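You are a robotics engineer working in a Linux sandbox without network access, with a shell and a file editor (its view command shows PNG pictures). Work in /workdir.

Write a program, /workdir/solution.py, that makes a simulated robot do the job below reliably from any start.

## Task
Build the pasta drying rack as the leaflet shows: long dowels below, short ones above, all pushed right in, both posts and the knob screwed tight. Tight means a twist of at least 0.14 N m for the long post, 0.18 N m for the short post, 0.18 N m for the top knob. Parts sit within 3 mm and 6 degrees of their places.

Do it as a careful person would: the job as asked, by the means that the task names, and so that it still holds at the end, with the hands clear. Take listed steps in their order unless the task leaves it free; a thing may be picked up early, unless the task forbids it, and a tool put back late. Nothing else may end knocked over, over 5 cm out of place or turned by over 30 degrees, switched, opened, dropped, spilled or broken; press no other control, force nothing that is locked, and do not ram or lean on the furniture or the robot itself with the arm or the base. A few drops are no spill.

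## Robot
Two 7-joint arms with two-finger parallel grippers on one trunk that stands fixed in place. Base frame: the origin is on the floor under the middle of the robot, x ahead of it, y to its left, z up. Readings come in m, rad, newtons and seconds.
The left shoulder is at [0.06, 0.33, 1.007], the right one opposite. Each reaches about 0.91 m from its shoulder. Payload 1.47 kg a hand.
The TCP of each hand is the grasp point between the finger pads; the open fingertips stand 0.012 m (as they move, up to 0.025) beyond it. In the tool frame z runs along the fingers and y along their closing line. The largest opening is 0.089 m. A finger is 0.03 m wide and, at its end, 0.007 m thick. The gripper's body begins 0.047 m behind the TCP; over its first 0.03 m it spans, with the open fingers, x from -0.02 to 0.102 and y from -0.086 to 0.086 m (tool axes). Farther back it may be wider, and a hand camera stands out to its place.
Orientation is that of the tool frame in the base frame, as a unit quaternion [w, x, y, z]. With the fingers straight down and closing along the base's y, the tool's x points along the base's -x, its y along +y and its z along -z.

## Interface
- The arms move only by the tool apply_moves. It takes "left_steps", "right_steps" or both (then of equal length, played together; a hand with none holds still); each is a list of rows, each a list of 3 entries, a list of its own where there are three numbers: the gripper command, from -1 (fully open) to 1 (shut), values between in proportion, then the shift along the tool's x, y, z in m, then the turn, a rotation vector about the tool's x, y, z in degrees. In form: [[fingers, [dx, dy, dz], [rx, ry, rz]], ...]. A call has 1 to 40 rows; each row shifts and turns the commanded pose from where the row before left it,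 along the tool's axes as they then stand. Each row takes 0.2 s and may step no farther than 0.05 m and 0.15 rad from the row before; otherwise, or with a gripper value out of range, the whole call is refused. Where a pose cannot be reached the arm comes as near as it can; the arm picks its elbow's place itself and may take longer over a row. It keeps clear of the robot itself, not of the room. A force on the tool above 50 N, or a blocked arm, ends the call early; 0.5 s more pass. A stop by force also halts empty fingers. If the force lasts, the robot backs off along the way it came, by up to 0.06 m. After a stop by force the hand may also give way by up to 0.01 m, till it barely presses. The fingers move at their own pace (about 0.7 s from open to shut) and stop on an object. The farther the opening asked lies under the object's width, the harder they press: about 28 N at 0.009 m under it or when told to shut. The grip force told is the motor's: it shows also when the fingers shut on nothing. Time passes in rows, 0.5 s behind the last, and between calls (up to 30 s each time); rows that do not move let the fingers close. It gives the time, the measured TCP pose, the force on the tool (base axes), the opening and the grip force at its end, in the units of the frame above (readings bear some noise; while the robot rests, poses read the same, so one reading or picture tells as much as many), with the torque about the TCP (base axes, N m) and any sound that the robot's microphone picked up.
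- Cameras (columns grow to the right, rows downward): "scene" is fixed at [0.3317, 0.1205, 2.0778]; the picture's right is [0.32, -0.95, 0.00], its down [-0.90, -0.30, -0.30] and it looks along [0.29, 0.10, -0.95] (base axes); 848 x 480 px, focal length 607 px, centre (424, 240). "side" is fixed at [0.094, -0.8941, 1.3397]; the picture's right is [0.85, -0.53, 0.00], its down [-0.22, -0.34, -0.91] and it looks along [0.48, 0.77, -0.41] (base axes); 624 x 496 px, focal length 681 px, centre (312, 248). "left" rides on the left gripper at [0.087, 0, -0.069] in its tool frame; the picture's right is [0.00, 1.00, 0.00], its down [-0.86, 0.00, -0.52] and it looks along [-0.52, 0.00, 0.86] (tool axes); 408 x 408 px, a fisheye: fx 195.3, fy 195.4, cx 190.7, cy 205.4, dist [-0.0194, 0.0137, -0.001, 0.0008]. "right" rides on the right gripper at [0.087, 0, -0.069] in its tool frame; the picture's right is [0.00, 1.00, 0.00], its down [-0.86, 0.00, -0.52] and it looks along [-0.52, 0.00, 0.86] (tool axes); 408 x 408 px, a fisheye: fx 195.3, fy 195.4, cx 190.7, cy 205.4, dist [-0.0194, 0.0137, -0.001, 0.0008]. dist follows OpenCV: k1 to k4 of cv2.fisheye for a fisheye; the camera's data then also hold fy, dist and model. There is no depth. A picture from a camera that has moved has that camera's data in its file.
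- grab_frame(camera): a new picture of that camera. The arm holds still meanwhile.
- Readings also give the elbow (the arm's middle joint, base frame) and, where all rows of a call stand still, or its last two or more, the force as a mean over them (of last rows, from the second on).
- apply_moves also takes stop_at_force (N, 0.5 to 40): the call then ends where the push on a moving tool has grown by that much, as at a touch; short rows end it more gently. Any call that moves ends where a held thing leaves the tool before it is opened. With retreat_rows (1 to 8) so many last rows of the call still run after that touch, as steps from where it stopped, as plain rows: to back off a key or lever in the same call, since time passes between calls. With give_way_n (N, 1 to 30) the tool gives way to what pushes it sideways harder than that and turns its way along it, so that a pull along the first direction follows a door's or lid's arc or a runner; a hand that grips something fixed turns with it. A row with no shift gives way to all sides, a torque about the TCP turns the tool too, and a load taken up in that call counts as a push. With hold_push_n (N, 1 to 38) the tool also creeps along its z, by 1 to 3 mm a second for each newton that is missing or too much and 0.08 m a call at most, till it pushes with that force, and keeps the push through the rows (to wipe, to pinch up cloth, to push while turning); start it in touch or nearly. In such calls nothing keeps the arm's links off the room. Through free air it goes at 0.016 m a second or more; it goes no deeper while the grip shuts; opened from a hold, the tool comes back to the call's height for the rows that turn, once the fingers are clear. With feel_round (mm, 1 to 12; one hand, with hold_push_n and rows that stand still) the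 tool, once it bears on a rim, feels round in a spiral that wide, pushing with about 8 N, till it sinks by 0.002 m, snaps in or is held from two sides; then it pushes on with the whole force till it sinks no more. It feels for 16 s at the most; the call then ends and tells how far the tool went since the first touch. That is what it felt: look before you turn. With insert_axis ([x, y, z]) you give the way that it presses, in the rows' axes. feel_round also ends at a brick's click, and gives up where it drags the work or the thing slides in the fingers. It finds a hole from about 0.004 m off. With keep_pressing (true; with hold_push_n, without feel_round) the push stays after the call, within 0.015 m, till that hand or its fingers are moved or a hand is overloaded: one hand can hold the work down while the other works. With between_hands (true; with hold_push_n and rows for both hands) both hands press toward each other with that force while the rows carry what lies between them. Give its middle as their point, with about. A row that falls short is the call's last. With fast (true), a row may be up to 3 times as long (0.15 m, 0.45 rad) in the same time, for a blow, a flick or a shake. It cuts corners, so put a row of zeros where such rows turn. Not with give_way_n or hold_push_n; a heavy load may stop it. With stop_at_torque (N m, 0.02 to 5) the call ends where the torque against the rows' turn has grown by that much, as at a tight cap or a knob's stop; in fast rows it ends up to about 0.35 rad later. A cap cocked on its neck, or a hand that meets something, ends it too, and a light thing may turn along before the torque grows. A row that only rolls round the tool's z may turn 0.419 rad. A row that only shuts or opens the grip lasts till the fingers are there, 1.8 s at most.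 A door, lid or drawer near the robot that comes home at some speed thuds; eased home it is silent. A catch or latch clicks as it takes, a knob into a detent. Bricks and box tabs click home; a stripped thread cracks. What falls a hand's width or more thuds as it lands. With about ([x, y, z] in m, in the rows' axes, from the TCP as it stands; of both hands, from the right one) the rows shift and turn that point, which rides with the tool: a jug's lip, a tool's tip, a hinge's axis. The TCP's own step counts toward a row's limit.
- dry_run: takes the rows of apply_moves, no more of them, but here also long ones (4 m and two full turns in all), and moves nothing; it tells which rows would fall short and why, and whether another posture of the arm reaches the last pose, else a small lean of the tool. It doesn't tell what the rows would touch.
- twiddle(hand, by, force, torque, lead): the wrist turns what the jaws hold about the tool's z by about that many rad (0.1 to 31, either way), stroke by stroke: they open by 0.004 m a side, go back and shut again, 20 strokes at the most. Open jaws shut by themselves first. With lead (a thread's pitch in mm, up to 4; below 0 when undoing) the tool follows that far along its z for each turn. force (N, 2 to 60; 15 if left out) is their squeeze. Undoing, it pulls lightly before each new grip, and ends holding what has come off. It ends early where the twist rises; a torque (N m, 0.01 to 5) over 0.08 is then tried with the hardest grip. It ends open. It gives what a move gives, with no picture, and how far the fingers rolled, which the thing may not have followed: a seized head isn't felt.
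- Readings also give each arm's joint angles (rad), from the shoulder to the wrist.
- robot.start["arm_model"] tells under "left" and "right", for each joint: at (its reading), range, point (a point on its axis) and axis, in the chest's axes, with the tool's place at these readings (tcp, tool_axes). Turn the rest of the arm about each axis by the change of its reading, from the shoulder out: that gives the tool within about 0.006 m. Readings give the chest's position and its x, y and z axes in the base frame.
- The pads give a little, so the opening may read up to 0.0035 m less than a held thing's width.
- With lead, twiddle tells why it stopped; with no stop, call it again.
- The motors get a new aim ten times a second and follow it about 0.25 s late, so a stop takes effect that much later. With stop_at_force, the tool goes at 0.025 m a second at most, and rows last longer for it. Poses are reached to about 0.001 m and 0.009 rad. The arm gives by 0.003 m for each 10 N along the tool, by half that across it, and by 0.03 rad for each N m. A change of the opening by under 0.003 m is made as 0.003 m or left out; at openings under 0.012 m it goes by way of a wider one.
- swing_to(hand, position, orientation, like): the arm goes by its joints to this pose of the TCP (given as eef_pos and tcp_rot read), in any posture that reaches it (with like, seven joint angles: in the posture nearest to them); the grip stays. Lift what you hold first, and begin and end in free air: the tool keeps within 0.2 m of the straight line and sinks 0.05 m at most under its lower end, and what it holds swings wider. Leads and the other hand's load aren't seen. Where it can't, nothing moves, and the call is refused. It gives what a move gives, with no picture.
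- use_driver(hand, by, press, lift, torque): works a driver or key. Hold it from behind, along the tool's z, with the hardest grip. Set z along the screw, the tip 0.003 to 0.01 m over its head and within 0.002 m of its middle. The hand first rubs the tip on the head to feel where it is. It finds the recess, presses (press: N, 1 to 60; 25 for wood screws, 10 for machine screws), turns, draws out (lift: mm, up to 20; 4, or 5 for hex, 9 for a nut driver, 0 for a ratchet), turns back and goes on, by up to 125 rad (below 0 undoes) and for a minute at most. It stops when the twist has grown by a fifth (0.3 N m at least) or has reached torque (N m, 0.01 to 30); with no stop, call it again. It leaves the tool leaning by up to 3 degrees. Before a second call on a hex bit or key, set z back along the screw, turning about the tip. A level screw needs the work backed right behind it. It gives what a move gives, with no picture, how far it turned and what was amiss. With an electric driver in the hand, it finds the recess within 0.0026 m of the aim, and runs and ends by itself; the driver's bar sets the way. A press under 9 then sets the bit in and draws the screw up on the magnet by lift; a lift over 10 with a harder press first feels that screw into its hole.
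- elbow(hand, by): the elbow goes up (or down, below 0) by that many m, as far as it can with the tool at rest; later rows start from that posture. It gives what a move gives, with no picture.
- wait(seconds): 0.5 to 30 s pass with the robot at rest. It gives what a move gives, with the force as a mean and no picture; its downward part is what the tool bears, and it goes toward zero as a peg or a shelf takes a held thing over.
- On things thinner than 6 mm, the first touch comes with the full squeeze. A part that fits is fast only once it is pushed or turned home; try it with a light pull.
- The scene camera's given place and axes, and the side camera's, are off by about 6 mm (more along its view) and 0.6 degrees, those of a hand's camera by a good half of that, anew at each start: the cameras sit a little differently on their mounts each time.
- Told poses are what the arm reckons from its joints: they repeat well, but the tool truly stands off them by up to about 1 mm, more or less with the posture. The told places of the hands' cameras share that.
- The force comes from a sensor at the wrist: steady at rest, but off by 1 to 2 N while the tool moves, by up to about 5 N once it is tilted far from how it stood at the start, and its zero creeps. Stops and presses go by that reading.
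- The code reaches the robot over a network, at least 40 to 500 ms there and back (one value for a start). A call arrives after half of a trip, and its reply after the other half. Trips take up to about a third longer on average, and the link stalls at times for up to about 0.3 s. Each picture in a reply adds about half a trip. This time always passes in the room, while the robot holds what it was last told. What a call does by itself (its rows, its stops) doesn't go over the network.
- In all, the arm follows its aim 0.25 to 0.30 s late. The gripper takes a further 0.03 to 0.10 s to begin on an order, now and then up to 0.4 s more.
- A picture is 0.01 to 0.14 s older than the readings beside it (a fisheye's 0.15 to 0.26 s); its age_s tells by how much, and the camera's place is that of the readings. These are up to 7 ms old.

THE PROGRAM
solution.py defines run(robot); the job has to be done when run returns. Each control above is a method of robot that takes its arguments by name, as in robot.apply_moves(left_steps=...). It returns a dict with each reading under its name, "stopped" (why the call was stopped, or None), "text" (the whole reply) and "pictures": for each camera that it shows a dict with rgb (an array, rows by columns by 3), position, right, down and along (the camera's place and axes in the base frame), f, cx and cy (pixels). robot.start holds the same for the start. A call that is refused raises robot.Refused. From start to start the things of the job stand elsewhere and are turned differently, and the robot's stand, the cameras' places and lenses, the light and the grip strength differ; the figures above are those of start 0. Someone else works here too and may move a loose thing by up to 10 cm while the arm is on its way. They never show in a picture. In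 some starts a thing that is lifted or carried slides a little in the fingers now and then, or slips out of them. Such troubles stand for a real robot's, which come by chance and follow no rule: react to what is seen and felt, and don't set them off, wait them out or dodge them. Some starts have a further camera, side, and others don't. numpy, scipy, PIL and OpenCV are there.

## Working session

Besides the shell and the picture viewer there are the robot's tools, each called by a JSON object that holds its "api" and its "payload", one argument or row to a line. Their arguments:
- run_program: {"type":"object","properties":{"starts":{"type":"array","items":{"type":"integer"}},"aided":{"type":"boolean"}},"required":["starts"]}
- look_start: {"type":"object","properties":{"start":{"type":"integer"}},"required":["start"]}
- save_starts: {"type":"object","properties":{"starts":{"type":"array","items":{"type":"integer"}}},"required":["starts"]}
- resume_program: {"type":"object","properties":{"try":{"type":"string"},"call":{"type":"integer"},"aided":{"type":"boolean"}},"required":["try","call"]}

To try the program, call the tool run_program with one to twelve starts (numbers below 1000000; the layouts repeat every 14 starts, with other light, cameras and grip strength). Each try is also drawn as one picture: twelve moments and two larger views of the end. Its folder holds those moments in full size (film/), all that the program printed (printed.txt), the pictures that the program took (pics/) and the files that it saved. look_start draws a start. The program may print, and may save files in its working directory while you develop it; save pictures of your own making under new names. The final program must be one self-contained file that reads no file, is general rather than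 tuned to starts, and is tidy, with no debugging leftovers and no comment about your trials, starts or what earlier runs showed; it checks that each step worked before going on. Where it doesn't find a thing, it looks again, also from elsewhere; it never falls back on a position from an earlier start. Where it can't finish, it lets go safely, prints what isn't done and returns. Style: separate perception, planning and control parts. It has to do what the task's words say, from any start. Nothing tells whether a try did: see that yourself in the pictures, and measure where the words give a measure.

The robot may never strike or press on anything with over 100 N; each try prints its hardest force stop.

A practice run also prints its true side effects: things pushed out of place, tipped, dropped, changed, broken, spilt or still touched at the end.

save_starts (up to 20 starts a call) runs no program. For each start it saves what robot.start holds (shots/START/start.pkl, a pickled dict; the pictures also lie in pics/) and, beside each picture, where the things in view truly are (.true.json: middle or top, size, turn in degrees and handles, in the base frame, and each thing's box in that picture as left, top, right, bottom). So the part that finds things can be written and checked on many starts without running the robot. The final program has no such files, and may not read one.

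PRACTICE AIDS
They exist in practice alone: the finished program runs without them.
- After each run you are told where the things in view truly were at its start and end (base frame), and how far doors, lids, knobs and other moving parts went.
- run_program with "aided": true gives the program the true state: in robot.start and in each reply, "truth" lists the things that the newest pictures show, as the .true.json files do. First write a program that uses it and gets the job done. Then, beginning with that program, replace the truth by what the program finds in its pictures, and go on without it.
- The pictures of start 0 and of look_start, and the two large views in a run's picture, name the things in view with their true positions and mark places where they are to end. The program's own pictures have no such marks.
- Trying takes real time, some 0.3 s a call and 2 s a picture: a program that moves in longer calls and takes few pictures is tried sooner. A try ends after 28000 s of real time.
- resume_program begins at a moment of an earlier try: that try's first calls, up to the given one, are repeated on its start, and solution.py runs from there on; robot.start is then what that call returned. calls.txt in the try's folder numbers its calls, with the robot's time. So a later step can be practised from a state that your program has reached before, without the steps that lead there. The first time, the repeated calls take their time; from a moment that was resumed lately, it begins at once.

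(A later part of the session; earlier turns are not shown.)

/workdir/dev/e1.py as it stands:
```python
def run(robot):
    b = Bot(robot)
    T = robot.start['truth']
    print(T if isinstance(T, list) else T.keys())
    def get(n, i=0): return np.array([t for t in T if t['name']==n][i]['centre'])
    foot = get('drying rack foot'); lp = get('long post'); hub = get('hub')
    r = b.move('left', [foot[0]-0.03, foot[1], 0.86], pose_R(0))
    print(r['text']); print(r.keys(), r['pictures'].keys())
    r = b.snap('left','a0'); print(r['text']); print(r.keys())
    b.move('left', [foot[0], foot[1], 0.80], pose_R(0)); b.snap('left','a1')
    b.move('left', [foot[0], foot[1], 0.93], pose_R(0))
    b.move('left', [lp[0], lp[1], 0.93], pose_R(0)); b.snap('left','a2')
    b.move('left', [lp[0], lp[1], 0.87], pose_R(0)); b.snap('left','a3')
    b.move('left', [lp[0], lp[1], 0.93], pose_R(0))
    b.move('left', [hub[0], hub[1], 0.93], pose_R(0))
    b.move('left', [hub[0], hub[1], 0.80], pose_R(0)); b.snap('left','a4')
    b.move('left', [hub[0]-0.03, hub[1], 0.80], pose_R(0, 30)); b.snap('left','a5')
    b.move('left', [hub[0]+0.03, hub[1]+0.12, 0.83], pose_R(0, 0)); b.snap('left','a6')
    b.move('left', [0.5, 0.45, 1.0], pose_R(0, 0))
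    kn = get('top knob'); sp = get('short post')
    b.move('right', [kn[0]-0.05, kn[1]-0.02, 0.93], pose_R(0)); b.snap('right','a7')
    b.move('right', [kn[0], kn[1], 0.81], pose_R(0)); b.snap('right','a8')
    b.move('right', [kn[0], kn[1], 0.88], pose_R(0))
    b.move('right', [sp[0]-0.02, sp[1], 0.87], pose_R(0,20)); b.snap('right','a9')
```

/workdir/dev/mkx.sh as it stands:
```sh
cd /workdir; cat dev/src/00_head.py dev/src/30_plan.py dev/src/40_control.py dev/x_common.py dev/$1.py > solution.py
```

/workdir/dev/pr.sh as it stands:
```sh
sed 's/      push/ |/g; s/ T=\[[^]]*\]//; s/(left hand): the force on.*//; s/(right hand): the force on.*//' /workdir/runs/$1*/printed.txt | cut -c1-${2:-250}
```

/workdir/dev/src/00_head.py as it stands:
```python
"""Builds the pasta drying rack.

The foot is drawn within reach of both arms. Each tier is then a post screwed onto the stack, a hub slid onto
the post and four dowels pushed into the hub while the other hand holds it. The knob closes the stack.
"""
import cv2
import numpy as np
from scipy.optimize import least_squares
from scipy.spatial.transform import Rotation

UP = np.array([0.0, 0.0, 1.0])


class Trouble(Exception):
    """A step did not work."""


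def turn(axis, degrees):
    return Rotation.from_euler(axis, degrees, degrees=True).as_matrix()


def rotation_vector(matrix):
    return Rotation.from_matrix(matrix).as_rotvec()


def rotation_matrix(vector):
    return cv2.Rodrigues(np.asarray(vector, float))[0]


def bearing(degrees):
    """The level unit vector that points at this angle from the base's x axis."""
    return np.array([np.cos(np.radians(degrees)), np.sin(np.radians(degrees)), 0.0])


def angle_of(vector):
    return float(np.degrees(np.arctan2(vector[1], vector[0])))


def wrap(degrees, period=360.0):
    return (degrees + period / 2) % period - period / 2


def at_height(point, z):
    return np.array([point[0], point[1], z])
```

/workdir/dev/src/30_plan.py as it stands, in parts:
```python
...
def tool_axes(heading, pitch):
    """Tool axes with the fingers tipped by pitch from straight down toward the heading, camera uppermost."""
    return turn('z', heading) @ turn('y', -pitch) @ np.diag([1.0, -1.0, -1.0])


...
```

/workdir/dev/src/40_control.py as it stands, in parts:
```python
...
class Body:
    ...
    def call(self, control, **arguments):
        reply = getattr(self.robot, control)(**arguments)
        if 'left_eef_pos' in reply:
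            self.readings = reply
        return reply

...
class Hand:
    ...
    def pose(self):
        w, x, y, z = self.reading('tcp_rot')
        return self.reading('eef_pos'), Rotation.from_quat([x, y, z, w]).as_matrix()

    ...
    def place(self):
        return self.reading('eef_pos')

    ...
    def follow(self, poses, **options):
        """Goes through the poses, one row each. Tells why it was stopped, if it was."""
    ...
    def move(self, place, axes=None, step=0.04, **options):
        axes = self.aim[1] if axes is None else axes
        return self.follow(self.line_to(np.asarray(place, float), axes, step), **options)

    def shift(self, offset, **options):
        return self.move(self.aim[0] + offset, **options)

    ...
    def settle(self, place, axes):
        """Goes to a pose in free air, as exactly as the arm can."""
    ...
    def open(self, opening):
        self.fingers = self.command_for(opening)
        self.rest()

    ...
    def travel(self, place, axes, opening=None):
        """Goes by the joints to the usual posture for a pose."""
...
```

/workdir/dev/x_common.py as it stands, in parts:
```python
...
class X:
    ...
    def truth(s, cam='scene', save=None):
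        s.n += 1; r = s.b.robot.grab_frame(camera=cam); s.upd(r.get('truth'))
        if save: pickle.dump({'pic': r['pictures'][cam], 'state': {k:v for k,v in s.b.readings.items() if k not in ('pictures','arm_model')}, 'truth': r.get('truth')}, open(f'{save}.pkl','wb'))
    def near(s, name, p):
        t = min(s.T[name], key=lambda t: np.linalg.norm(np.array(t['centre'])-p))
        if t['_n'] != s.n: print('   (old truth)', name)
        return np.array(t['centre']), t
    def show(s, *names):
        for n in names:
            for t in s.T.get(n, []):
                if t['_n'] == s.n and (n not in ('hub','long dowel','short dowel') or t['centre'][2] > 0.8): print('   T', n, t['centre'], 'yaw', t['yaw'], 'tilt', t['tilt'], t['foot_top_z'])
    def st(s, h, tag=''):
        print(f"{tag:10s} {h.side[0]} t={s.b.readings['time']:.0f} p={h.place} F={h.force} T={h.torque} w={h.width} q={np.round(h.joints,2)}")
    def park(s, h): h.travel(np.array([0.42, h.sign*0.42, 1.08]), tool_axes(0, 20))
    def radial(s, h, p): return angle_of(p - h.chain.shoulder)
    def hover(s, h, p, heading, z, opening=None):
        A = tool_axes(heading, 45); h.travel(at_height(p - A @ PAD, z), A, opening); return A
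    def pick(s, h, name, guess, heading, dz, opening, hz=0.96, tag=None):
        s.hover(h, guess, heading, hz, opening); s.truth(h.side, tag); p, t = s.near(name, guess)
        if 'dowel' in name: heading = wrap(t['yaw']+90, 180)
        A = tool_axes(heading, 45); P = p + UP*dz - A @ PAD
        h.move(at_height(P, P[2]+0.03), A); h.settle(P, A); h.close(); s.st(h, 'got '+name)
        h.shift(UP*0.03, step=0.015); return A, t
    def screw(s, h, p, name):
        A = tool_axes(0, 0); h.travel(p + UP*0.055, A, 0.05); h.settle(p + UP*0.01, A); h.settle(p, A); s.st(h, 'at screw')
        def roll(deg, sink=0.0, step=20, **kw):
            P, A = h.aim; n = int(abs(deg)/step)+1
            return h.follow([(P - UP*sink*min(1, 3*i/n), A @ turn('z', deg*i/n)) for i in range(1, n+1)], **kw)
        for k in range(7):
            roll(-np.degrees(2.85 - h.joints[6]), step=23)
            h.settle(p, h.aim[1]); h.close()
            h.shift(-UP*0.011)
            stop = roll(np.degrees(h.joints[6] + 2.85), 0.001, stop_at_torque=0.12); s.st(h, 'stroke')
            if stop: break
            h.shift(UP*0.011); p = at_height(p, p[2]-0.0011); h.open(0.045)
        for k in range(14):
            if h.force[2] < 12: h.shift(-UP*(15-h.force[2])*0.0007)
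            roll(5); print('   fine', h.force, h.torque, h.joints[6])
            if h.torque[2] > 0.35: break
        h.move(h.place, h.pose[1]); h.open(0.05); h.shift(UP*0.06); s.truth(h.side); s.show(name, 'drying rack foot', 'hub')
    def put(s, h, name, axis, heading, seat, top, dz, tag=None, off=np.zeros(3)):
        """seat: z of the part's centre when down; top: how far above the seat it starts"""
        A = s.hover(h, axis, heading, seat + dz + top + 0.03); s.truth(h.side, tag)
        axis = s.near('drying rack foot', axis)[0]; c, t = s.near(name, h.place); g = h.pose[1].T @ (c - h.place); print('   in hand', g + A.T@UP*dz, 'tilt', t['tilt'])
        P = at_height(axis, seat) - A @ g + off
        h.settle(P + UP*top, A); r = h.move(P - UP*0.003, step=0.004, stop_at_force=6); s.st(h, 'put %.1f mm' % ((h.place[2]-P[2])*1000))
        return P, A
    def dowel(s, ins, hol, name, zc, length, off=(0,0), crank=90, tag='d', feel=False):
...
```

```bash
cd /workdir
tail -1 runs/019_start0/calls.txt
cat > dev/e16.py <<'E'
def run(robot):
    x = X(robot); L, R = x.L, x.R
    x.truth('scene', 'scene2'); axis = x.near('drying rack foot', np.zeros(3))[0]
    hub, t = x.near('hub', np.array([0.6, -0.3, 0.7])); yaw = wrap(t['yaw'], 90)
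    x.pick(R, 'hub', hub, yaw+45, 0, 0.072, 0.93, 'hub0'); R.move(at_height(R.aim[0], 1.05))
    x.put(R, 'hub', axis, 45, 0.968, 0.045, 0, 'hub1'); R.open(0.075); R.shift(UP*0.07); x.truth('right', 'hub2'); x.show('hub')
    R.travel(np.array([0.55, -0.1, 1.05]), tool_axes(20, 45))
    zc = max(t['centre'][2] for t in x.T['hub'])
    for k in range(4): x.dowel(R, L, 'short dowel', zc, 0.115, (0,0), 90 if k < 3 else 45, f's{k}')
    R.shift(UP*0.03); print('MARK', x.b.readings['time'])
    x.truth('scene', 'scene3'); knob = x.near('top knob', axis)[0]
    x.pick(R, 'top knob', knob, x.radial(R, knob), 0.006, 0.06, 0.93, 'k0'); R.move(at_height(R.aim[0], 0.9)); R.move(at_height(R.aim[0] - 0.05*bearing(x.radial(R, knob)), 1.06))
    x.put(R, 'top knob', axis, 45, zc+0.013+0.004+0.018, 0.018, 0.006, 'k1'); x.truth('right', 'k2'); x.show('top knob')
    R.open(0.06); R.shift(UP*0.06); x.truth('right', 'k3'); x.show('top knob', 'drying rack foot'); x.park(R)
    c = x.near('top knob', axis)[0]
    x.screw(L, c + UP*0.016, 'top knob'); x.park(L); x.truth('scene', 'scene4')
E
sh dev/mkx.sh e16
```

```text
441 530.4 s swing_to
```

{"api": "resume_program", "payload": {
  "try": "019_start0",
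  "call": 441,
  "aided": true
}}

```text
start 0: the program ran to its end; ended at 934 s after 339 calls; force stops 0; side effects: pr knob on the floor; picture: runs/020_start0/film.png
truly, at the start (base frame, m): drying rack foot middle [0.687, 0.19, 0.757], turned 170.0 degrees; hub middle [0.599, 0.401, 0.758], turned -92.0 degrees; long dowel middle [0.661, 0.464, 0.761], turned -92.0 degrees; long dowel middle [0.663, 0.504, 0.761], turned -92.0 degrees; long dowel middle [0.664, 0.544, 0.761], turned -92.0 degrees; long dowel middle [0.666, 0.584, 0.761], turned -92.0 degrees; hub middle [0.644, -0.01, 0.758], turned -84.0 degrees; short dowel middle [0.71, -0.069, 0.761], turned -84.0 degrees; short dowel middle [0.714, -0.108, 0.761], turned -84.0 degrees; short dowel middle [0.718, -0.148, 0.761], turned -84.0 degrees; short dowel middle [0.722, -0.188, 0.761], turned -84.0 degrees; long post middle [0.784, 0.4, 0.816], turned -92.0 degrees; short post middle [0.829, 0.003, 0.795], turned -84.0 degrees; top knob middle [0.739, -0.005, 0.763], turned -84.0 degrees; blue rack tray middle [0.687, 0.488, 0.749], turned -92.0 degrees
truly, at the end (base frame, m): drying rack foot middle [0.665, 0.204, 0.757], turned 74.0 degrees; hub middle [0.665, 0.204, 0.88], turned 91.0 degrees; long dowel middle [0.668, 0.116, 0.878], turned 2.0 degrees; long dowel middle [0.577, 0.203, 0.877], turned -90.0 degrees; long dowel middle [0.666, 0.292, 0.878], turned 179.0 degrees; long dowel middle [0.753, 0.206, 0.879], turned 91.0 degrees; hub middle [0.665, 0.204, 0.968], turned -144.0 degrees; short dowel middle [0.611, 0.164, 0.968], turned -54.0 degrees; short dowel middle [0.706, 0.149, 0.966], turned 37.0 degrees; short dowel middle [0.721, 0.244, 0.966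], turned 126.0 degrees; short dowel middle [0.627, 0.26, 0.966], turned -146.0 degrees; long post middle [0.665, 0.204, 0.834], turned 137.0 degrees; short post middle [0.665, 0.204, 0.943], turned -162.0 degrees; top knob middle [0.056, 1.269, 0.017], turned 47.0 degrees; blue rack tray middle [0.687, 0.488, 0.749], turned -92.0 degrees
 -0.09 -0.19  0.09]
   in hand [-0.0054 -0.0022  0.0149] tilt 0
   ! apply_moves 797.5 ['stopped in row 6 (right hand): the force on the tool changed by as much as was asked; the commanded pose now l']
put 7.9 mm r t=798 p=[0.5977 0.185  1.0313] F=[0.5 0.5 1.9] T=[-0.16  0.18  0.02] w=0.0336 q=[ 0.6   0.47  0.19  1.6  -0.16  0.29  0.08]
   T top knob [0.602, 0.189, 1.011] yaw -65.0 tilt 0 [0.993, 1.029]
   T top knob [0.609, 0.188, 1.004] yaw -71.0 tilt 31 [0.976, 1.032]
   T drying rack foot [0.601, 0.191, 0.757] yaw 163.0 tilt 0 [0.74, 0.774]
at screw   l t=813 p=[0.6092 0.1877 1.02  ] F=[ 0.  -0.1  0.1] T=[ 0.   -0.01  0.  ] w=0.0504 q=[ 0.16  0.31  0.12  1.49 -0.04  1.34  0.28]
stroke     l t=825 p=[0.6089 0.1881 1.0077] F=[0.3 0.1 0.1] T=[-0.03  0.02  0.  ] w=0.0336 q=[-0.13  0.34  0.47  1.52 -0.16  1.31 -2.71]
   ! apply_moves 827.1 ['heard: thud']
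   ! apply_moves 830.7 ['heard: thud, thud, thud, thud']
stroke     l t=838 p=[0.6092 0.1878 1.007 ] F=[0.3 0.  0.1] T=[-0.01  0.04  0.  ] w=0.0 q=[-0.13  0.34  0.46  1.53 -0.16  1.31 -2.71]
stroke     l t=852 p=[0.6091 0.1877 1.0061] F=[0.3 0.1 0.4] T=[-0.01  0.03  0.  ] w=0.0 q=[-0.12  0.33  0.46  1.54 -0.15  1.29 -2.72]
stroke     l t=866 p=[0.6092 0.188  1.0054] F=[0.1 0.2 0.7] T=[-0.03  0.01  0.  ] w=0.0 q=[-0.13  0.33  0.46  1.54 -0.16  1.29 -2.71]
stroke     l t=878 p=[0.609  0.1876 1.0032] F=[0.3 0.2 0.1] T=[-0.04  0.03 -0.01] w=0.0 q=[-0.13  0.34  0.46  1.54 -0.15  1.29 -2.71]
stroke     l t=892 p=[0.6086 0.1886 1.0027] F=[ 0.4 -0.2  0.3] T=[0.02 0.06 0.  ] w=0.0 q=[-0.13  0.34  0.46  1.55 -0.15  1.29 -2.72]
stroke     l t=904 p=[0.6095 0.1876 1.0012] F=[0.4 0.1 0.2] T=[-0.03  0.05  0.  ] w=0.0 q=[-0.13  0.34  0.47  1.54 -0.16  1.29 -2.71]
   fine [0.4 0.1 0.2] [-0.03  0.06  0.  ] -2.793
   fine [0.1 0.1 0.3] [-0.02  0.01  0.  ] -2.875
   fine [0.4 0.2 0.4] [-0.04  0.05  0.  ] -2.96
   fine [0.4 0.2 0.2] [-0.04  0.05  0.  ] -3.037
   fine [0.  0.1 0.3] [ 0.   -0.02  0.  ] -3.056
   fine [-0.8  0.2  0. ] [-0.03  0.03  0.02] -3.051
   fine [-3.4  0.6  6.3] [ 0.13 -0.31  0.09] -3.049
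   fine [-3.4 -0.1  8. ] [ 0.28 -0.33  0.11] -3.051
   fine [-3.9  1.9 11. ] [ 0.32 -0.55  0.22] -3.046
   fine [-4.   6.3 14.8] [ 0.14 -0.75  0.4 ] -3.039
   T top knob [0.056, 1.269, 0.017] yaw 47.0 tilt 85 [-0.007, 0.04]
   T drying rack foot [0.666, 0.204, 0.758] yaw 74.0 tilt 2 [0.739, 0.778]
   T hub [0.669, 0.203, 0.881] yaw 91.0 tilt 2 [0.867, 0.896]
   T hub [0.672, 0.202, 0.97] yaw -136.0 tilt 3 [0.955, 0.985]
```

```bash
cd /workdir; sh dev/pr.sh 020 230 | grep -v '^holder\|in hand' | head -30
```

```text
got hub    r t=542 p=[ 0.6407 -0.0148  0.7721] F=[0.7 0.5 1.4] w=0.056 q=[-0.18  0.89  0.7   1.99  0.08 -0.24 -0.84]
put 0.3 mm r t=553 p=[0.5966 0.1854 0.9817] F=[0.  0.8 5. ] w=0.056 q=[ 0.61  0.52  0.16  1.66 -0.2   0.18  0.12]
   T hub [0.601, 0.19, 0.88] yaw 180.0 tilt 0 [0.867, 0.893]
   T hub [0.601, 0.19, 0.968] yaw -90.0 tilt 0 [0.955, 0.981]
got short dowel r t=567 p=[ 0.7036 -0.0695  0.7756] F=[0.3 1.9 2.7] w=0.0101 q=[ 0.94  0.99 -0.83  1.7  -1.1  -0.31  1.75]
in 5.5     r t=588 p=[0.6026 0.1026 0.9828] F=[0.  0.3 0.3] w=0.0101 q=[ 0.17  0.56  0.44  1.51  0.64  0.82 -1.46]
 | 5.9 F 2.7 | 5.4 F 5.6 | 5.5 F 10.0 | 5.8 F 13.6 | 5.9 F 16.3 | 6.8 F 19.6 | 13.2 F 18.5 | 16.0 F 17.2 | 18.5 F 17.2 | 19.3 F 20.0 | 19.6 F 22.3
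crank      r t=609 p=[0.5283 0.1901 0.9834] F=[-0.1 -0.1  0.9] w=0.0101 q=[ 1.76  0.79 -1.06  1.58  0.05  0.62  0.98]
   dist [(0.068, -90.0, 90)]
   T hub [0.6, 0.191, 0.88] yaw 179.0 tilt 0 [0.867, 0.893]
   T hub [0.601, 0.191, 0.968] yaw -180.0 tilt 0 [0.955, 0.981]
got short dowel r t=622 p=[ 0.7081 -0.1086  0.7755] F=[1.1 0.4 2.5] w=0.0101 q=[ 0.9   0.97 -0.82  1.79 -0.91 -0.37  1.51]
   ! apply_moves 640.2 ['stopped in row 4 
in 3.4     r t=640 p=[0.6031 0.1021 0.9823] F=[-0.3 -1.1  0.6] w=0.0101 q=[ 0.17  0.56  0.45  1.51  0.63  0.81 -1.45]
 | 3.7 F 3.5 | 3.6 F 6.7 | 3.4 F 10.2 | 3.4 F 13.7 | 4.8 F 7.8 | 14.9 F 11.3 | 15.8 F 13.5 | 15.9 F 14.8 | 16.1 F 17.1 | 16.6 F 20.3 | 21.1 F 21.6 | 21.0 F 24.2
crank      r t=662 p=[0.5281 0.1934 0.9824] F=[ 1.3 -1.   2.1] w=0.0101 q=[ 1.76  0.81 -1.08  1.57  0.09  0.62  0.96]
   dist [(0.0682, 176.0, 90), (0.0681, -93.0, 91)]
   T hub [0.6, 0.191, 0.88] yaw 179.0 tilt 0 [0.867, 0.893]
   T hub [0.6, 0.191, 0.968] yaw 86.0 tilt 0 [0.955, 0.981]
got short dowel r t=674 p=[ 0.7122 -0.1493  0.7753] F=[1.  0.6 1.8] w=0.0101 q=[ 0.79  0.92 -0.74  1.86 -0.77 -0.4   1.25]
   ! apply_moves 693.6 ['stopped in row 4 
in 3.3     r t=694 p=[0.5952 0.1027 0.9825] F=[-0.5 -0.9  0.5] w=0.0101 q=[ 0.18  0.5   0.44  1.61  0.67  0.71 -1.41]
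 | 6.1 F 1.4 | 6.0 F 3.8 | 6.0 F 7.4 | 6.7 F 10.1 | 7.2 F 14.1 | 13.5 F 13.0 | 17.0 F 12.4 | 16.9 F 14.2 | 17.5 F 16.9 | 17.3 F 19.4 | 20.1 F 21.2 | 20.1 F 25.0
crank      r t=718 p=[0.5286 0.2005 0.9818] F=[ 0.  -1.4  3.7] w=0.0101 q=[ 1.75  0.89 -1.1   1.46  0.12  0.74  1.03]
   dist [(0.0679, 80.0, 90), (0.0677, 171.0, 91), (0.0689, -99.0, 92)]
   T hub [0.601, 0.191, 0.88] yaw 179.0 tilt 0 [0.867, 0.893]
   T hub [0.601, 0.191, 0.968] yaw -10.0 tilt 0 [0.955, 0.981]
got short dowel r t=729 p=[ 0.716  -0.1889  0.7756] F=[1.  0.1 2. ] w=0.0101 q=[ 0.62  0.84 -0.58  1.93 -0.58 -0.4   0.92]
in 5.7     r t=752 p=[0.5871 0.1063 0.9829] F=[ 0.1 -0.1 -0.3] w=0.0101 q=[ 0.23  0.44  0.41  1.69  0.72  0.61 -1.36]
 | 5.6 F 3.2 | 5.8 F 6.9 | 6.6 F 10.7 | 9.6 F 12.2 | 14.7 F 12.2 | 16.0 F 13.0 | 19.1 F 13.4 | 19.0 F 15.2 | 19.0 F 19.1 | 19.3 F 23.7
```

```bash
cd /workdir
awk '$2>783 && $2<796' runs/020_start0/calls.txt | tr '\n' ';'
cat > dev/e17.py <<'E'
def run(robot):
    x = X(robot); L, R = x.L, x.R
    x.hover(R, np.array([0.601,0.191,0]), 45, 1.07); x.b.call('wait', seconds=0.5); x.truth('right', 'k1'); x.show('top knob', 'drying rack foot')
    axis = x.near('drying rack foot', R.place)[0]; A = tool_axes(45,45); c = x.near('top knob', R.place)[0]; g = R.pose[1].T @ (c - R.place); print(g); g[1] = 0
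    P = at_height(axis, 1.003) - A @ g
    for off in ((0,0),(0.0015,0),(0,-0.0015),(-0.002,0),(0,0.002),(0.003,0),(0,-0.004)):
        o = np.array([*off, 0]); R.settle(P + o + UP*0.016, A); R.move(P + o - UP*0.003, step=0.004, stop_at_force=6); x.st(R, 'put %s %.1f' % (off, (R.place[2]-P[2])*1000))
        if R.place[2]-P[2] > 0.003:
            R.follow([R.aim]*2, hold_push_n=8, feel_round=5, insert_axis=(A.T @ -UP).tolist()); R.aim = R.pose; x.st(R, 'felt %s' % (R.place-P)); x.truth('right'); x.show('top knob', 'drying rack foot')
        R.shift(UP*0.016, step=0.008)
    R.settle(P + UP*0.016, A); R.move(P - UP*0.003, step=0.004, stop_at_force=6); x.st(R, 'put %.1f' % ((R.place[2]-P[2])*1000)); x.truth('right', 'k2')
    if R.place[2]-P[2] > 0.003: return
    R.open(0.06); R.shift(UP*0.06); x.truth('right', 'k3'); x.show('top knob', 'drying rack foot'); x.park(R)
    c = x.near('top knob', axis)[0]
    x.screw(L, c + UP*0.016, 'top knob'); x.park(L); x.truth('scene', 'scene4')
E
sh dev/mkx.sh e17
```

```text
672 784.4 s apply_moves;673 785.3 s apply_moves;674 787.2 s apply_moves;675 788.5 s apply_moves;676 790.0 s apply_moves;677 791.6 s apply_moves;678 792.8 s swing_to;679 792.9 s grab_frame;680 793.8 s apply_moves;681 794.7 s apply_moves;682 795.5 s apply_moves;
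```

{"api": "resume_program", "payload": {
  "try": "020_start0",
  "call": 677,
  "aided": true
}}

```text
start 0: the program ran to its end; ended at 966 s after 57 calls; force stops 0; side effects: pr knob is still touched; picture: runs/021_start0/film.png
truly, at the start (base frame, m): drying rack foot middle [0.687, 0.19, 0.757], turned 170.0 degrees; hub middle [0.599, 0.401, 0.758], turned -92.0 degrees; long dowel middle [0.661, 0.464, 0.761], turned -92.0 degrees; long dowel middle [0.663, 0.504, 0.761], turned -92.0 degrees; long dowel middle [0.664, 0.544, 0.761], turned -92.0 degrees; long dowel middle [0.666, 0.584, 0.761], turned -92.0 degrees; hub middle [0.644, -0.01, 0.758], turned -84.0 degrees; short dowel middle [0.71, -0.069, 0.761], turned -84.0 degrees; short dowel middle [0.714, -0.108, 0.761], turned -84.0 degrees; short dowel middle [0.718, -0.148, 0.761], turned -84.0 degrees; short dowel middle [0.722, -0.188, 0.761], turned -84.0 degrees; long post middle [0.784, 0.4, 0.816], turned -92.0 degrees; short post middle [0.829, 0.003, 0.795], turned -84.0 degrees; top knob middle [0.739, -0.005, 0.763], turned -84.0 degrees; blue rack tray middle [0.687, 0.488, 0.749], turned -92.0 degrees
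truly, at the end (base frame, m): drying rack foot middle [0.596, 0.194, 0.757], turned 164.0 degrees; hub middle [0.596, 0.194, 0.88], turned -179.0 degrees; long dowel middle [0.684, 0.197, 0.878], turned 92.0 degrees; long dowel middle [0.598, 0.106, 0.879], turned 1.0 degrees; long dowel middle [0.508, 0.195, 0.878], turned -91.0 degrees; long dowel middle [0.595, 0.282, 0.879], turned -179.0 degrees; hub middle [0.596, 0.194, 0.968], turned -35.0 degrees; short dowel middle [0.652, 0.155, 0.968], turned 55.0 degrees; short dowel middle [0.635, 0.251, 0.967], turned 146.0 degrees; short dowel middle [0.54, 0.234, 0.966], turned -125.0 degrees; short dowel middle [0.557, 0.139, 0.968], turned -35.0 degrees; long post middle [0.596, 0.194, 0.834], turned -133.0 degrees; short post middle [0.596, 0.194, 0.943], turned -72.0 degrees; top knob middle [0.602, 0.191, 1.011], turned -63.0 degrees; grey rack tray middle [0.738, -0.091, 0.749], turned -84.0 degrees; blue rack tray middle [0.687, 0.488, 0.749], turned -92.0 degrees
.59  0.48  0.2   1.58 -0.17  0.3   0.08]
   T top knob [0.605, 0.192, 1.012] yaw -63.0 tilt 1 [0.994, 1.031]
   T drying rack foot [0.596, 0.194, 0.758] yaw 164.0 tilt 1 [0.739, 0.778]
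   ! apply_moves 894.7 ['stopped in row 5 (right hand): the force on the tool changed by as much as was asked; the commanded pose now l']
put (0, 0.002) 7.9 r t=895 p=[0.5978 0.1886 1.0308] F=[0.9 0.6 1.9] T=[-0.17  0.24  0.05] w=0.0336 q=[ 0.59  0.48  0.2   1.59 -0.17  0.3   0.09]
   ! apply_moves 912.0 ['the right tool went since the first touch: [0.0016, 0.0051, 0.0007]']
felt [0.0024 0.0067 0.0087] r t=912 p=[0.5996 0.1939 1.0316] F=[-1.6 -1.2  9.2] T=[-0.2   0.3   0.05] w=0.0336 q=[ 0.6   0.5   0.2   1.56 -0.18  0.3   0.09]
   T top knob [0.604, 0.198, 1.012] yaw -63.0 tilt 1 [0.993, 1.03]
   T drying rack foot [0.596, 0.194, 0.758] yaw 164.0 tilt 1 [0.739, 0.776]
   ! apply_moves 917.8 ['stopped in row 5 (right hand): the force on the tool changed by as much as was asked; the commanded pose now l']
put (0.003, 0) 7.7 r t=918 p=[0.6006 0.1871 1.0306] F=[0.9 0.4 2. ] T=[-0.14  0.24  0.06] w=0.0336 q=[ 0.59  0.48  0.2   1.59 -0.17  0.29  0.08]
   ! apply_moves 935.0 ['the right tool went since the first touch: [0.0029, -0.0033, 0.0008]']
felt [ 0.0061 -0.0038  0.0083] r t=935 p=[0.6033 0.1834 1.0312] F=[-0.7  3.8  8. ] T=[0.07 0.27 0.06] w=0.0336 q=[ 0.55  0.48  0.24  1.59 -0.15  0.28  0.04]
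   T top knob [0.608, 0.188, 1.012] yaw -62.0 tilt 1 [0.993, 1.03]
   T drying rack foot [0.596, 0.194, 0.758] yaw 164.0 tilt 1 [0.739, 0.776]
   ! apply_moves 942.5 ['stopped in row 5 (right hand): the force on the tool changed by as much as was asked; the commanded pose now l']
put (0, -0.004) 7.7 r t=942 p=[0.598  0.1824 1.0306] F=[0.6 0.5 1.9] T=[-0.16  0.22  0.04] w=0.0336 q=[ 0.58  0.47  0.21  1.61 -0.17  0.28  0.08]
   ! apply_moves 959.8 ['the right tool went since the first touch: [0.0054, 0.0005, 0.0009]']
felt [ 0.0062 -0.0044  0.0088] r t=960 p=[0.6034 0.1828 1.0317] F=[-2.2 -0.4  8.4] T=[-0.1   0.31  0.05] w=0.0336 q=[ 0.56  0.48  0.22  1.58 -0.16  0.3   0.06]
   T top knob [0.607, 0.187, 1.012] yaw -63.0 tilt 2 [0.994, 1.031]
   T drying rack foot [0.597, 0.194, 0.758] yaw 164.0 tilt 1 [0.739, 0.777]
   ! apply_moves 965.5 ['stopped in row 5 (right hand): the force on the tool changed by as much as was asked; the commanded pose now l']
put 7.6    r t=966 p=[0.5975 0.1868 1.0305] F=[0.9 0.3 1.5] T=[-0.12  0.22  0.09] w=0.0336 q=[ 0.58  0.48  0.21  1.6  -0.18  0.28  0.09]
```

```bash
cd /workdir; sh dev/pr.sh 021 150 | grep -v 'stopped in row' | head -30
```

```text
   T top knob [0.601, 0.191, 1.05] yaw -65.0 tilt 0 [1.032, 1.068]
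   T drying rack foot [0.601, 0.191, 0.757] yaw 163.0 tilt 0 [0.74, 0.774]
[-0.0102  0.0002  0.0179]
put (0, 0) 6.6 r t=799 p=[0.5971 0.1876 1.0295] F=[0.2 0.1 1.3] w=0.0336 q=[ 0.6   0.48  0.18  1.59 -0.16  0.3   0.09]
   ! apply_moves 816.1 ['the right tool went since the first touch: [0.0016, 0.0046, -0.0022]']
felt [0.0015 0.0047 0.0046] r t=816 p=[0.5987 0.1919 1.0275] F=[ 0.1 -2.2  8.8] w=0.0336 q=[ 0.61  0.49  0.18  1.58 -0.18  0.29  0.09]
   T top knob [0.603, 0.196, 1.008] yaw -64.0 tilt 1 [0.989, 1.026]
   T drying rack foot [0.602, 0.191, 0.758] yaw 165.0 tilt 1 [0.739, 0.777]
put (0.0015, 0) 7.9 r t=823 p=[0.598  0.1877 1.0308] F=[0.8 0.3 1.8] w=0.0336 q=[ 0.61  0.48  0.18  1.59 -0.17  0.3   0.1 ]
   ! apply_moves 840.8 ['the right tool went since the first touch: [0.0013, 0.0053, 0.0009]']
felt [0.0023 0.0058 0.0092] r t=841 p=[0.5995 0.193  1.0321] F=[ 0.6 -2.1  9.4] w=0.0336 q=[ 0.62  0.49  0.17  1.57 -0.18  0.3   0.12]
   T top knob [0.604, 0.197, 1.012] yaw -64.0 tilt 1 [0.994, 1.031]
   T drying rack foot [0.596, 0.194, 0.758] yaw 164.0 tilt 1 [0.739, 0.777]
put (0, -0.0015) 8.1 r t=846 p=[0.5967 0.1864 1.031 ] F=[ 0.8 -0.1  2. ] w=0.0336 q=[ 0.6   0.47  0.19  1.6  -0.17  0.29  0.09]
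   ! apply_moves 863.7 ['the right tool went since the first touch: [0.0017, 0.0048, 0.0008]']
felt [0.0013 0.0039 0.0089] r t=864 p=[0.5985 0.1911 1.0318] F=[-2.  -1.   8.4] w=0.0336 q=[ 0.6   0.49  0.2   1.57 -0.17  0.3   0.08]
   T top knob [0.603, 0.195, 1.012] yaw -63.0 tilt 1 [0.994, 1.03]
   T drying rack foot [0.596, 0.194, 0.758] yaw 164.0 tilt 1 [0.739, 0.777]
put (-0.002, 0) 8.2 r t=870 p=[0.5948 0.1872 1.0311] F=[0.8 0.1 2. ] w=0.0336 q=[ 0.6   0.47  0.19  1.6  -0.18  0.3   0.09]
   ! apply_moves 887.5 ['the right tool went since the first touch: [0.0054, 0.0007, 0.0012]']
felt [0.003  0.0009 0.0091] r t=888 p=[0.6002 0.1881 1.032 ] F=[-2.2 -0.9  8.9] w=0.0336 q=[ 0.59  0.48  0.2   1.58 -0.17  0.3   0.08]
   T top knob [0.605, 0.192, 1.012] yaw -63.0 tilt 1 [0.994, 1.031]
   T drying rack foot [0.596, 0.194, 0.758] yaw 164.0 tilt 1 [0.739, 0.778]
put (0, 0.002) 7.9 r t=895 p=[0.5978 0.1886 1.0308] F=[0.9 0.6 1.9] w=0.0336 q=[ 0.59  0.48  0.2   1.59 -0.17  0.3   0.09]
   ! apply_moves 912.0 ['the right tool went since the first touch: [0.0016, 0.0051, 0.0007]']
felt [0.0024 0.0067 0.0087] r t=912 p=[0.5996 0.1939 1.0316] F=[-1.6 -1.2  9.2] w=0.0336 q=[ 0.6   0.5   0.2   1.56 -0.18  0.3   0.09]
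   T top knob [0.604, 0.198, 1.012] yaw -63.0 tilt 1 [0.993, 1.03]
   T drying rack foot [0.596, 0.194, 0.758] yaw 164.0 tilt 1 [0.739, 0.776]
put (0.003, 0) 7.7 r t=918 p=[0.6006 0.1871 1.0306] F=[0.9 0.4 2. ] w=0.0336 q=[ 0.59  0.48  0.2   1.59 -0.17  0.29  0.08]
   ! apply_moves 935.0 ['the right tool went since the first touch: [0.0029, -0.0033, 0.0008]']
```

```bash
cd /workdir; cat > dev/e17.py <<'E'
def run(robot):
    x = X(robot); L, R = x.L, x.R
    x.hover(R, np.array([0.601,0.191,0]), 45, 1.07); A = tool_axes(45,45)
    for off in ((0,0),(0.0015,0),(0,-0.0015),(-0.0015,0),(0,0.0015),(0.0025,0),(0,-0.0025),(-0.0025,0),(0,0)):
        x.b.call('wait', seconds=0.5); x.truth('right')
        axis = x.near('short post', R.place)[0]; c = x.near('top knob', R.place)[0]; g = R.pose[1].T @ (c - R.place); g[1] = 0
        P = at_height(axis, 1.003) - A @ g
        o = np.array([*off, 0]); R.settle(P + o + UP*0.014, A); out = ''
        for d in (0.006, 0.002, -0.002):
            R.move(R.aim[0] - UP*(0.008 if d == 0.006 else 0.004), step=0.003); out += ' | %.1f %s' % ((R.place[2]-P[2])*1000, R.force)
        x.truth('right'); print(off, out, x.near('top knob', R.place)[0], x.near('short post', R.place)[0])
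        ok = R.place[2]-P[2] < 0.003
        R.shift(UP*0.025, step=0.008)
    R.shift(-UP*0.024, step=0.004); x.truth('right', 'k2'); x.show('top knob')
    if not ok: return
    R.open(0.06); R.shift(UP*0.06); x.truth('right', 'k3'); x.show('top knob', 'drying rack foot'); x.park(R)
    c = x.near('top knob', axis)[0]
    x.screw(L, c + UP*0.016, 'top knob'); x.park(L); x.truth('scene', 'scene4')
E
sh dev/mkx.sh e17
```

```text
(no output)
```

{"api": "resume_program", "payload": {
  "try": "020_start0",
  "call": 677,
  "aided": true
}}

```text
start 0: the program ran to its end; ended at 873 s after 85 calls; force stops 0; side effects: pr knob is still touched; picture: runs/022_start0/film.png
truly, at the start (base frame, m): drying rack foot middle [0.687, 0.19, 0.757], turned 170.0 degrees; hub middle [0.599, 0.401, 0.758], turned -92.0 degrees; long dowel middle [0.661, 0.464, 0.761], turned -92.0 degrees; long dowel middle [0.663, 0.504, 0.761], turned -92.0 degrees; long dowel middle [0.664, 0.544, 0.761], turned -92.0 degrees; long dowel middle [0.666, 0.584, 0.761], turned -92.0 degrees; hub middle [0.644, -0.01, 0.758], turned -84.0 degrees; short dowel middle [0.71, -0.069, 0.761], turned -84.0 degrees; short dowel middle [0.714, -0.108, 0.761], turned -84.0 degrees; short dowel middle [0.718, -0.148, 0.761], turned -84.0 degrees; short dowel middle [0.722, -0.188, 0.761], turned -84.0 degrees; long post middle [0.784, 0.4, 0.816], turned -92.0 degrees; short post middle [0.829, 0.003, 0.795], turned -84.0 degrees; top knob middle [0.739, -0.005, 0.763], turned -84.0 degrees; blue rack tray middle [0.687, 0.488, 0.749], turned -92.0 degrees
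truly, at the end (base frame, m): drying rack foot middle [0.598, 0.185, 0.757], turned 163.0 degrees; hub middle [0.598, 0.184, 0.88], turned 180.0 degrees; long dowel middle [0.686, 0.186, 0.877], turned 91.0 degrees; long dowel middle [0.598, 0.096, 0.878], turned 0.0 degrees; long dowel middle [0.51, 0.186, 0.878], turned -91.0 degrees; long dowel middle [0.598, 0.272, 0.877], turned -180.0 degrees; hub middle [0.598, 0.184, 0.968], turned -36.0 degrees; short dowel middle [0.653, 0.144, 0.966], turned 54.0 degrees; short dowel middle [0.638, 0.24, 0.966], turned 145.0 degrees; short dowel middle [0.543, 0.224, 0.966], turned -126.0 degrees; short dowel middle [0.558, 0.129, 0.966], turned -36.0 degrees; long post middle [0.598, 0.185, 0.834], turned -134.0 degrees; short post middle [0.598, 0.185, 0.943], turned -73.0 degrees; top knob middle [0.598, 0.185, 1.009], turned -63.0 degrees; grey rack tray middle [0.738, -0.091, 0.749], turned -84.0 degrees; blue rack tray middle [0.687, 0.488, 0.749], turned -92.0 degrees
(0, 0)  | 5.7 [0.5 0.5 1.3] | 4.1 [0.1 0.3 3.6] | 4.1 [-0.1 -0.3  7.3] [0.601 0.192 1.006] [0.601 0.192 0.943]
(0.0015, 0)  | 6.6 [0.6 0.5 2.1] | 6.1 [0.  0.3 5.4] | 6.0 [-2.6 -1.4  9.2] [0.602 0.191 1.009] [0.601 0.191 0.943]
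(0, -0.0015)  | 6.8 [0.4 0.7 2.3] | 3.4 [1.  1.8 3.6] | 3.3 [0.9 2.1 7.5] [0.601 0.19  1.006] [0.601 0.191 0.943]
(-0.0015, 0)  | 6.8 [1.3 0.3 2.8] | 3.9 [2.4 1.7 4.7] | 3.6 [2.4 1.2 7.8] [0.601 0.188 1.006] [0.601 0.188 0.943]
(0, 0.0015)  | 6.6 [0.3 0.1 1.6] | 6.4 [-0.2 -0.8  5.3] | 6.2 [-1.3 -1.8  8.3] [0.601 0.189 1.009] [0.601 0.189 0.943]
(0.0025, 0)  | 7.9 [0.7 0.5 4. ] | 7.9 [ 0.1 -0.5  7.4] | 7.9 [-0.8 -1.6 10.6] [0.604 0.188 1.011] [0.601 0.188 0.943]
(0, -0.0025)  | 7.1 [0.9 1.  2.9] | 6.1 [0.6 1.6 5.8] | 3.1 [1.2 2.5 7.1] [0.601 0.187 1.007] [0.601 0.187 0.943]
(-0.0025, 0)  | 7.0 [1.4 0.8 3.7] | 4.0 [3.1 1.6 5.6] | 3.8 [3.  1.8 7.7] [0.602 0.185 1.007] [0.602 0.185 0.943]
(0, 0)  | 5.8 [0.9 0.7 0.9] | 3.4 [1.6 1.6 2.2] | 3.3 [1.2 1.3 6.6] [0.599 0.186 1.006] [0.599 0.186 0.943]
   T top knob [0.598, 0.185, 1.01] yaw -63.0 tilt 1 [0.991, 1.028]
```

```bash
cd /workdir; sh dev/pr.sh 022 170 | head -10
```

```text
(0, 0)  | 5.7 [0.5 0.5 1.3] | 4.1 [0.1 0.3 3.6] | 4.1 [-0.1 -0.3  7.3] [0.601 0.192 1.006] [0.601 0.192 0.943]
(0.0015, 0)  | 6.6 [0.6 0.5 2.1] | 6.1 [0.  0.3 5.4] | 6.0 [-2.6 -1.4  9.2] [0.602 0.191 1.009] [0.601 0.191 0.943]
(0, -0.0015)  | 6.8 [0.4 0.7 2.3] | 3.4 [1.  1.8 3.6] | 3.3 [0.9 2.1 7.5] [0.601 0.19  1.006] [0.601 0.191 0.943]
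(-0.0015, 0)  | 6.8 [1.3 0.3 2.8] | 3.9 [2.4 1.7 4.7] | 3.6 [2.4 1.2 7.8] [0.601 0.188 1.006] [0.601 0.188 0.943]
(0, 0.0015)  | 6.6 [0.3 0.1 1.6] | 6.4 [-0.2 -0.8  5.3] | 6.2 [-1.3 -1.8  8.3] [0.601 0.189 1.009] [0.601 0.189 0.943]
(0.0025, 0)  | 7.9 [0.7 0.5 4. ] | 7.9 [ 0.1 -0.5  7.4] | 7.9 [-0.8 -1.6 10.6] [0.604 0.188 1.011] [0.601 0.188 0.943]
(0, -0.0025)  | 7.1 [0.9 1.  2.9] | 6.1 [0.6 1.6 5.8] | 3.1 [1.2 2.5 7.1] [0.601 0.187 1.007] [0.601 0.187 0.943]
(-0.0025, 0)  | 7.0 [1.4 0.8 3.7] | 4.0 [3.1 1.6 5.6] | 3.8 [3.  1.8 7.7] [0.602 0.185 1.007] [0.602 0.185 0.943]
(0, 0)  | 5.8 [0.9 0.7 0.9] | 3.4 [1.6 1.6 2.2] | 3.3 [1.2 1.3 6.6] [0.599 0.186 1.006] [0.599 0.186 0.943]
   T top knob [0.598, 0.185, 1.01] yaw -63.0 tilt 1 [0.991, 1.028]
```

```bash
cd /workdir
cat > dev/e17.py <<'E'
def run(robot):
    x = X(robot); L, R = x.L, x.R
    x.hover(R, np.array([0.601,0.191,0]), 45, 1.07); A = tool_axes(45,45)
    x.b.call('wait', seconds=0.5); x.truth('right', 'k1')
    axis = x.near('short post', R.place)[0]; c = x.near('top knob', R.place)[0]; g = R.pose[1].T @ (c - R.place); g[1] = 0
    P = at_height(axis, 1.006) - A @ g - np.array([0.0005,0.0005,0])
    R.settle(P + UP*0.011, A); R.move(P - UP*0.008, step=0.003); x.st(R, 'put %.1f' % ((R.place[2]-P[2])*1000)); R.move(R.place, A); x.truth('right', 'k2'); x.show('top knob')
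    R.open(0.06); R.shift(UP*0.06); x.truth('right', 'k3'); x.show('top knob', 'drying rack foot'); x.park(R)
    c = x.near('top knob', axis)[0]
    x.screw(L, c + UP*0.016, 'top knob'); x.park(L); x.truth('scene', 'scene4')
E
sh dev/mkx.sh e17
```

```text
(no output)
```

{"api": "resume_program", "payload": {
  "try": "020_start0",
  "call": 677,
  "aided": true
}}

```text
start 0: the program ran to its end; ended at 924 s after 90 calls; force stops 0; side effects: none; picture: runs/023_start0/film.png
truly, at the start (base frame, m): drying rack foot middle [0.687, 0.19, 0.757], turned 170.0 degrees; hub middle [0.599, 0.401, 0.758], turned -92.0 degrees; long dowel middle [0.661, 0.464, 0.761], turned -92.0 degrees; long dowel middle [0.663, 0.504, 0.761], turned -92.0 degrees; long dowel middle [0.664, 0.544, 0.761], turned -92.0 degrees; long dowel middle [0.666, 0.584, 0.761], turned -92.0 degrees; hub middle [0.644, -0.01, 0.758], turned -84.0 degrees; short dowel middle [0.71, -0.069, 0.761], turned -84.0 degrees; short dowel middle [0.714, -0.108, 0.761], turned -84.0 degrees; short dowel middle [0.718, -0.148, 0.761], turned -84.0 degrees; short dowel middle [0.722, -0.188, 0.761], turned -84.0 degrees; long post middle [0.784, 0.4, 0.816], turned -92.0 degrees; short post middle [0.829, 0.003, 0.795], turned -84.0 degrees; top knob middle [0.739, -0.005, 0.763], turned -84.0 degrees; blue rack tray middle [0.687, 0.488, 0.749], turned -92.0 degrees
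truly, at the end (base frame, m): drying rack foot middle [0.602, 0.193, 0.757], turned 161.0 degrees; hub middle [0.602, 0.193, 0.88], turned 177.0 degrees; long dowel middle [0.69, 0.19, 0.878], turned 89.0 degrees; long dowel middle [0.598, 0.105, 0.879], turned -3.0 degrees; long dowel middle [0.514, 0.199, 0.878], turned -94.0 degrees; long dowel middle [0.606, 0.281, 0.879], turned 177.0 degrees; hub middle [0.602, 0.193, 0.968], turned -43.0 degrees; short dowel middle [0.652, 0.146, 0.968], turned 47.0 degrees; short dowel middle [0.648, 0.243, 0.967], turned 138.0 degrees; short dowel middle [0.552, 0.239, 0.966], turned -133.0 degrees; short dowel middle [0.556, 0.143, 0.968], turned -43.0 degrees; long post middle [0.602, 0.193, 0.834], turned -137.0 degrees; short post middle [0.602, 0.193, 0.943], turned -81.0 degrees; top knob middle [0.602, 0.193, 0.999], turned -83.0 degrees; blue rack tray middle [0.687, 0.488, 0.749], turned -92.0 degrees
put 0.9    r t=799 p=[0.5962 0.1869 1.0268] F=[-0.4  0.3 10. ] T=[-0.15  0.3   0.05] w=0.0336 q=[ 0.61  0.48  0.18  1.61 -0.17  0.27  0.09]
   T top knob [0.601, 0.191, 1.006] yaw -65.0 tilt 0 [0.988, 1.025]
   T top knob [0.601, 0.191, 1.006] yaw -65.0 tilt 0 [0.988, 1.024]
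   T drying rack foot [0.601, 0.191, 0.757] yaw 163.0 tilt 0 [0.74, 0.774]
at screw   l t=817 p=[0.6008 0.1915 1.0219] F=[0.1 0.1 0.5] T=[-0.02  0.   -0.01] w=0.0504 q=[ 0.15  0.28  0.12  1.53 -0.04  1.33  0.28]
stroke     l t=826 p=[0.6018 0.1908 1.0198] F=[-3.2  0.1 13.4] T=[-0.13  0.06  0.03] w=0.0333 q=[-0.13  0.3   0.45  1.54 -0.13  1.32 -2.73]
stroke     l t=839 p=[0.6016 0.1904 1.0187] F=[-3.2  1.1 13.5] T=[-0.13  0.12  0.02] w=0.0333 q=[-0.13  0.3   0.45  1.55 -0.13  1.31 -2.74]
stroke     l t=855 p=[0.602  0.1916 1.0185] F=[-3.3  1.7 13.3] T=[0.01 0.13 0.03] w=0.0336 q=[-0.13  0.3   0.45  1.54 -0.13  1.32 -2.73]
stroke     l t=869 p=[0.6028 0.1924 1.016 ] F=[-0.1  3.  13.1] T=[0.08 0.11 0.01] w=0.0336 q=[-0.12  0.3   0.44  1.55 -0.13  1.31 -2.73]
stroke     l t=884 p=[0.6024 0.1925 1.016 ] F=[-1.9  4.3 13.7] T=[0.07 0.16 0.03] w=0.0336 q=[-0.13  0.3   0.45  1.55 -0.13  1.31 -2.73]
stroke     l t=898 p=[0.6017 0.1922 1.0146] F=[ 0.4  2.5 15.1] T=[-0.07  0.07  0.03] w=0.0333 q=[-0.13  0.3   0.45  1.55 -0.13  1.31 -2.72]
   ! apply_moves 912.5 ['stopped in row 14 (left hand): the torque grew by the amount asked; the commanded pose is now the measured one']
stroke     l t=912 p=[0.6023 0.1916 1.0136] F=[-0.9 -0.9  0.2] T=[-0.1   0.04 -0.03] w=0.0333 q=[-0.    0.3   0.3   1.55 -0.09  1.31 -1.45]
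   fine [-5.2 -0.8 13.8] [0.05 0.32 0.18] -1.522
   fine [-4.4  0.  13.5] [-0.1   0.22  0.24] -1.604
   fine [-3.8 -0.3 13.3] [-0.07  0.09  0.23] -1.695
   fine [-4.7  0.  13.5] [0.02 0.23 0.37] -1.773
   T top knob [0.602, 0.193, 0.999] yaw -83.0 tilt 0 [0.981, 1.017]
   T drying rack foot [0.602, 0.193, 0.757] yaw 161.0 tilt 0 [0.74, 0.774]
   T hub [0.602, 0.193, 0.88] yaw 177.0 tilt 0 [0.867, 0.893]
   T hub [0.602, 0.193, 0.968] yaw -43.0 tilt 0 [0.955, 0.981]
```

```bash
cd /workdir; sh dev/pr.sh 023 130 | head -9; python dev/mont.py runs/023_start0/{k1,k3}.pkl runs/020_start0/{k0,hub1,s0b,s0c,s1d,s1e,s1f,s3h}.pkl runs/019_start0/{sp1,sp3}.pkl -c 4
```

```text
put 0.9    r t=799 p=[0.5962 0.1869 1.0268] F=[-0.4  0.3 10. ] w=0.0336 q=[ 0.61  0.48  0.18  1.61 -0.17  0.27  0.09]
   T top knob [0.601, 0.191, 1.006] yaw -65.0 tilt 0 [0.988, 1.025]
   T top knob [0.601, 0.191, 1.006] yaw -65.0 tilt 0 [0.988, 1.024]
   T drying rack foot [0.601, 0.191, 0.757] yaw 163.0 tilt 0 [0.74, 0.774]
at screw   l t=817 p=[0.6008 0.1915 1.0219] F=[0.1 0.1 0.5] w=0.0504 q=[ 0.15  0.28  0.12  1.53 -0.04  1.33  0.28]
stroke     l t=826 p=[0.6018 0.1908 1.0198] F=[-3.2  0.1 13.4] w=0.0333 q=[-0.13  0.3   0.45  1.54 -0.13  1.32 -2.73]
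stroke     l t=839 p=[0.6016 0.1904 1.0187] F=[-3.2  1.1 13.5] w=0.0333 q=[-0.13  0.3   0.45  1.55 -0.13  1.31 -2.74]
stroke     l t=855 p=[0.602  0.1916 1.0185] F=[-3.3  1.7 13.3] w=0.0336 q=[-0.13  0.3   0.45  1.54 -0.13  1.32 -2.73]
stroke     l t=869 p=[0.6028 0.1924 1.016 ] F=[-0.1  3.  13.1] w=0.0336 q=[-0.12  0.3   0.44  1.55 -0.13  1.31 -2.73]
```

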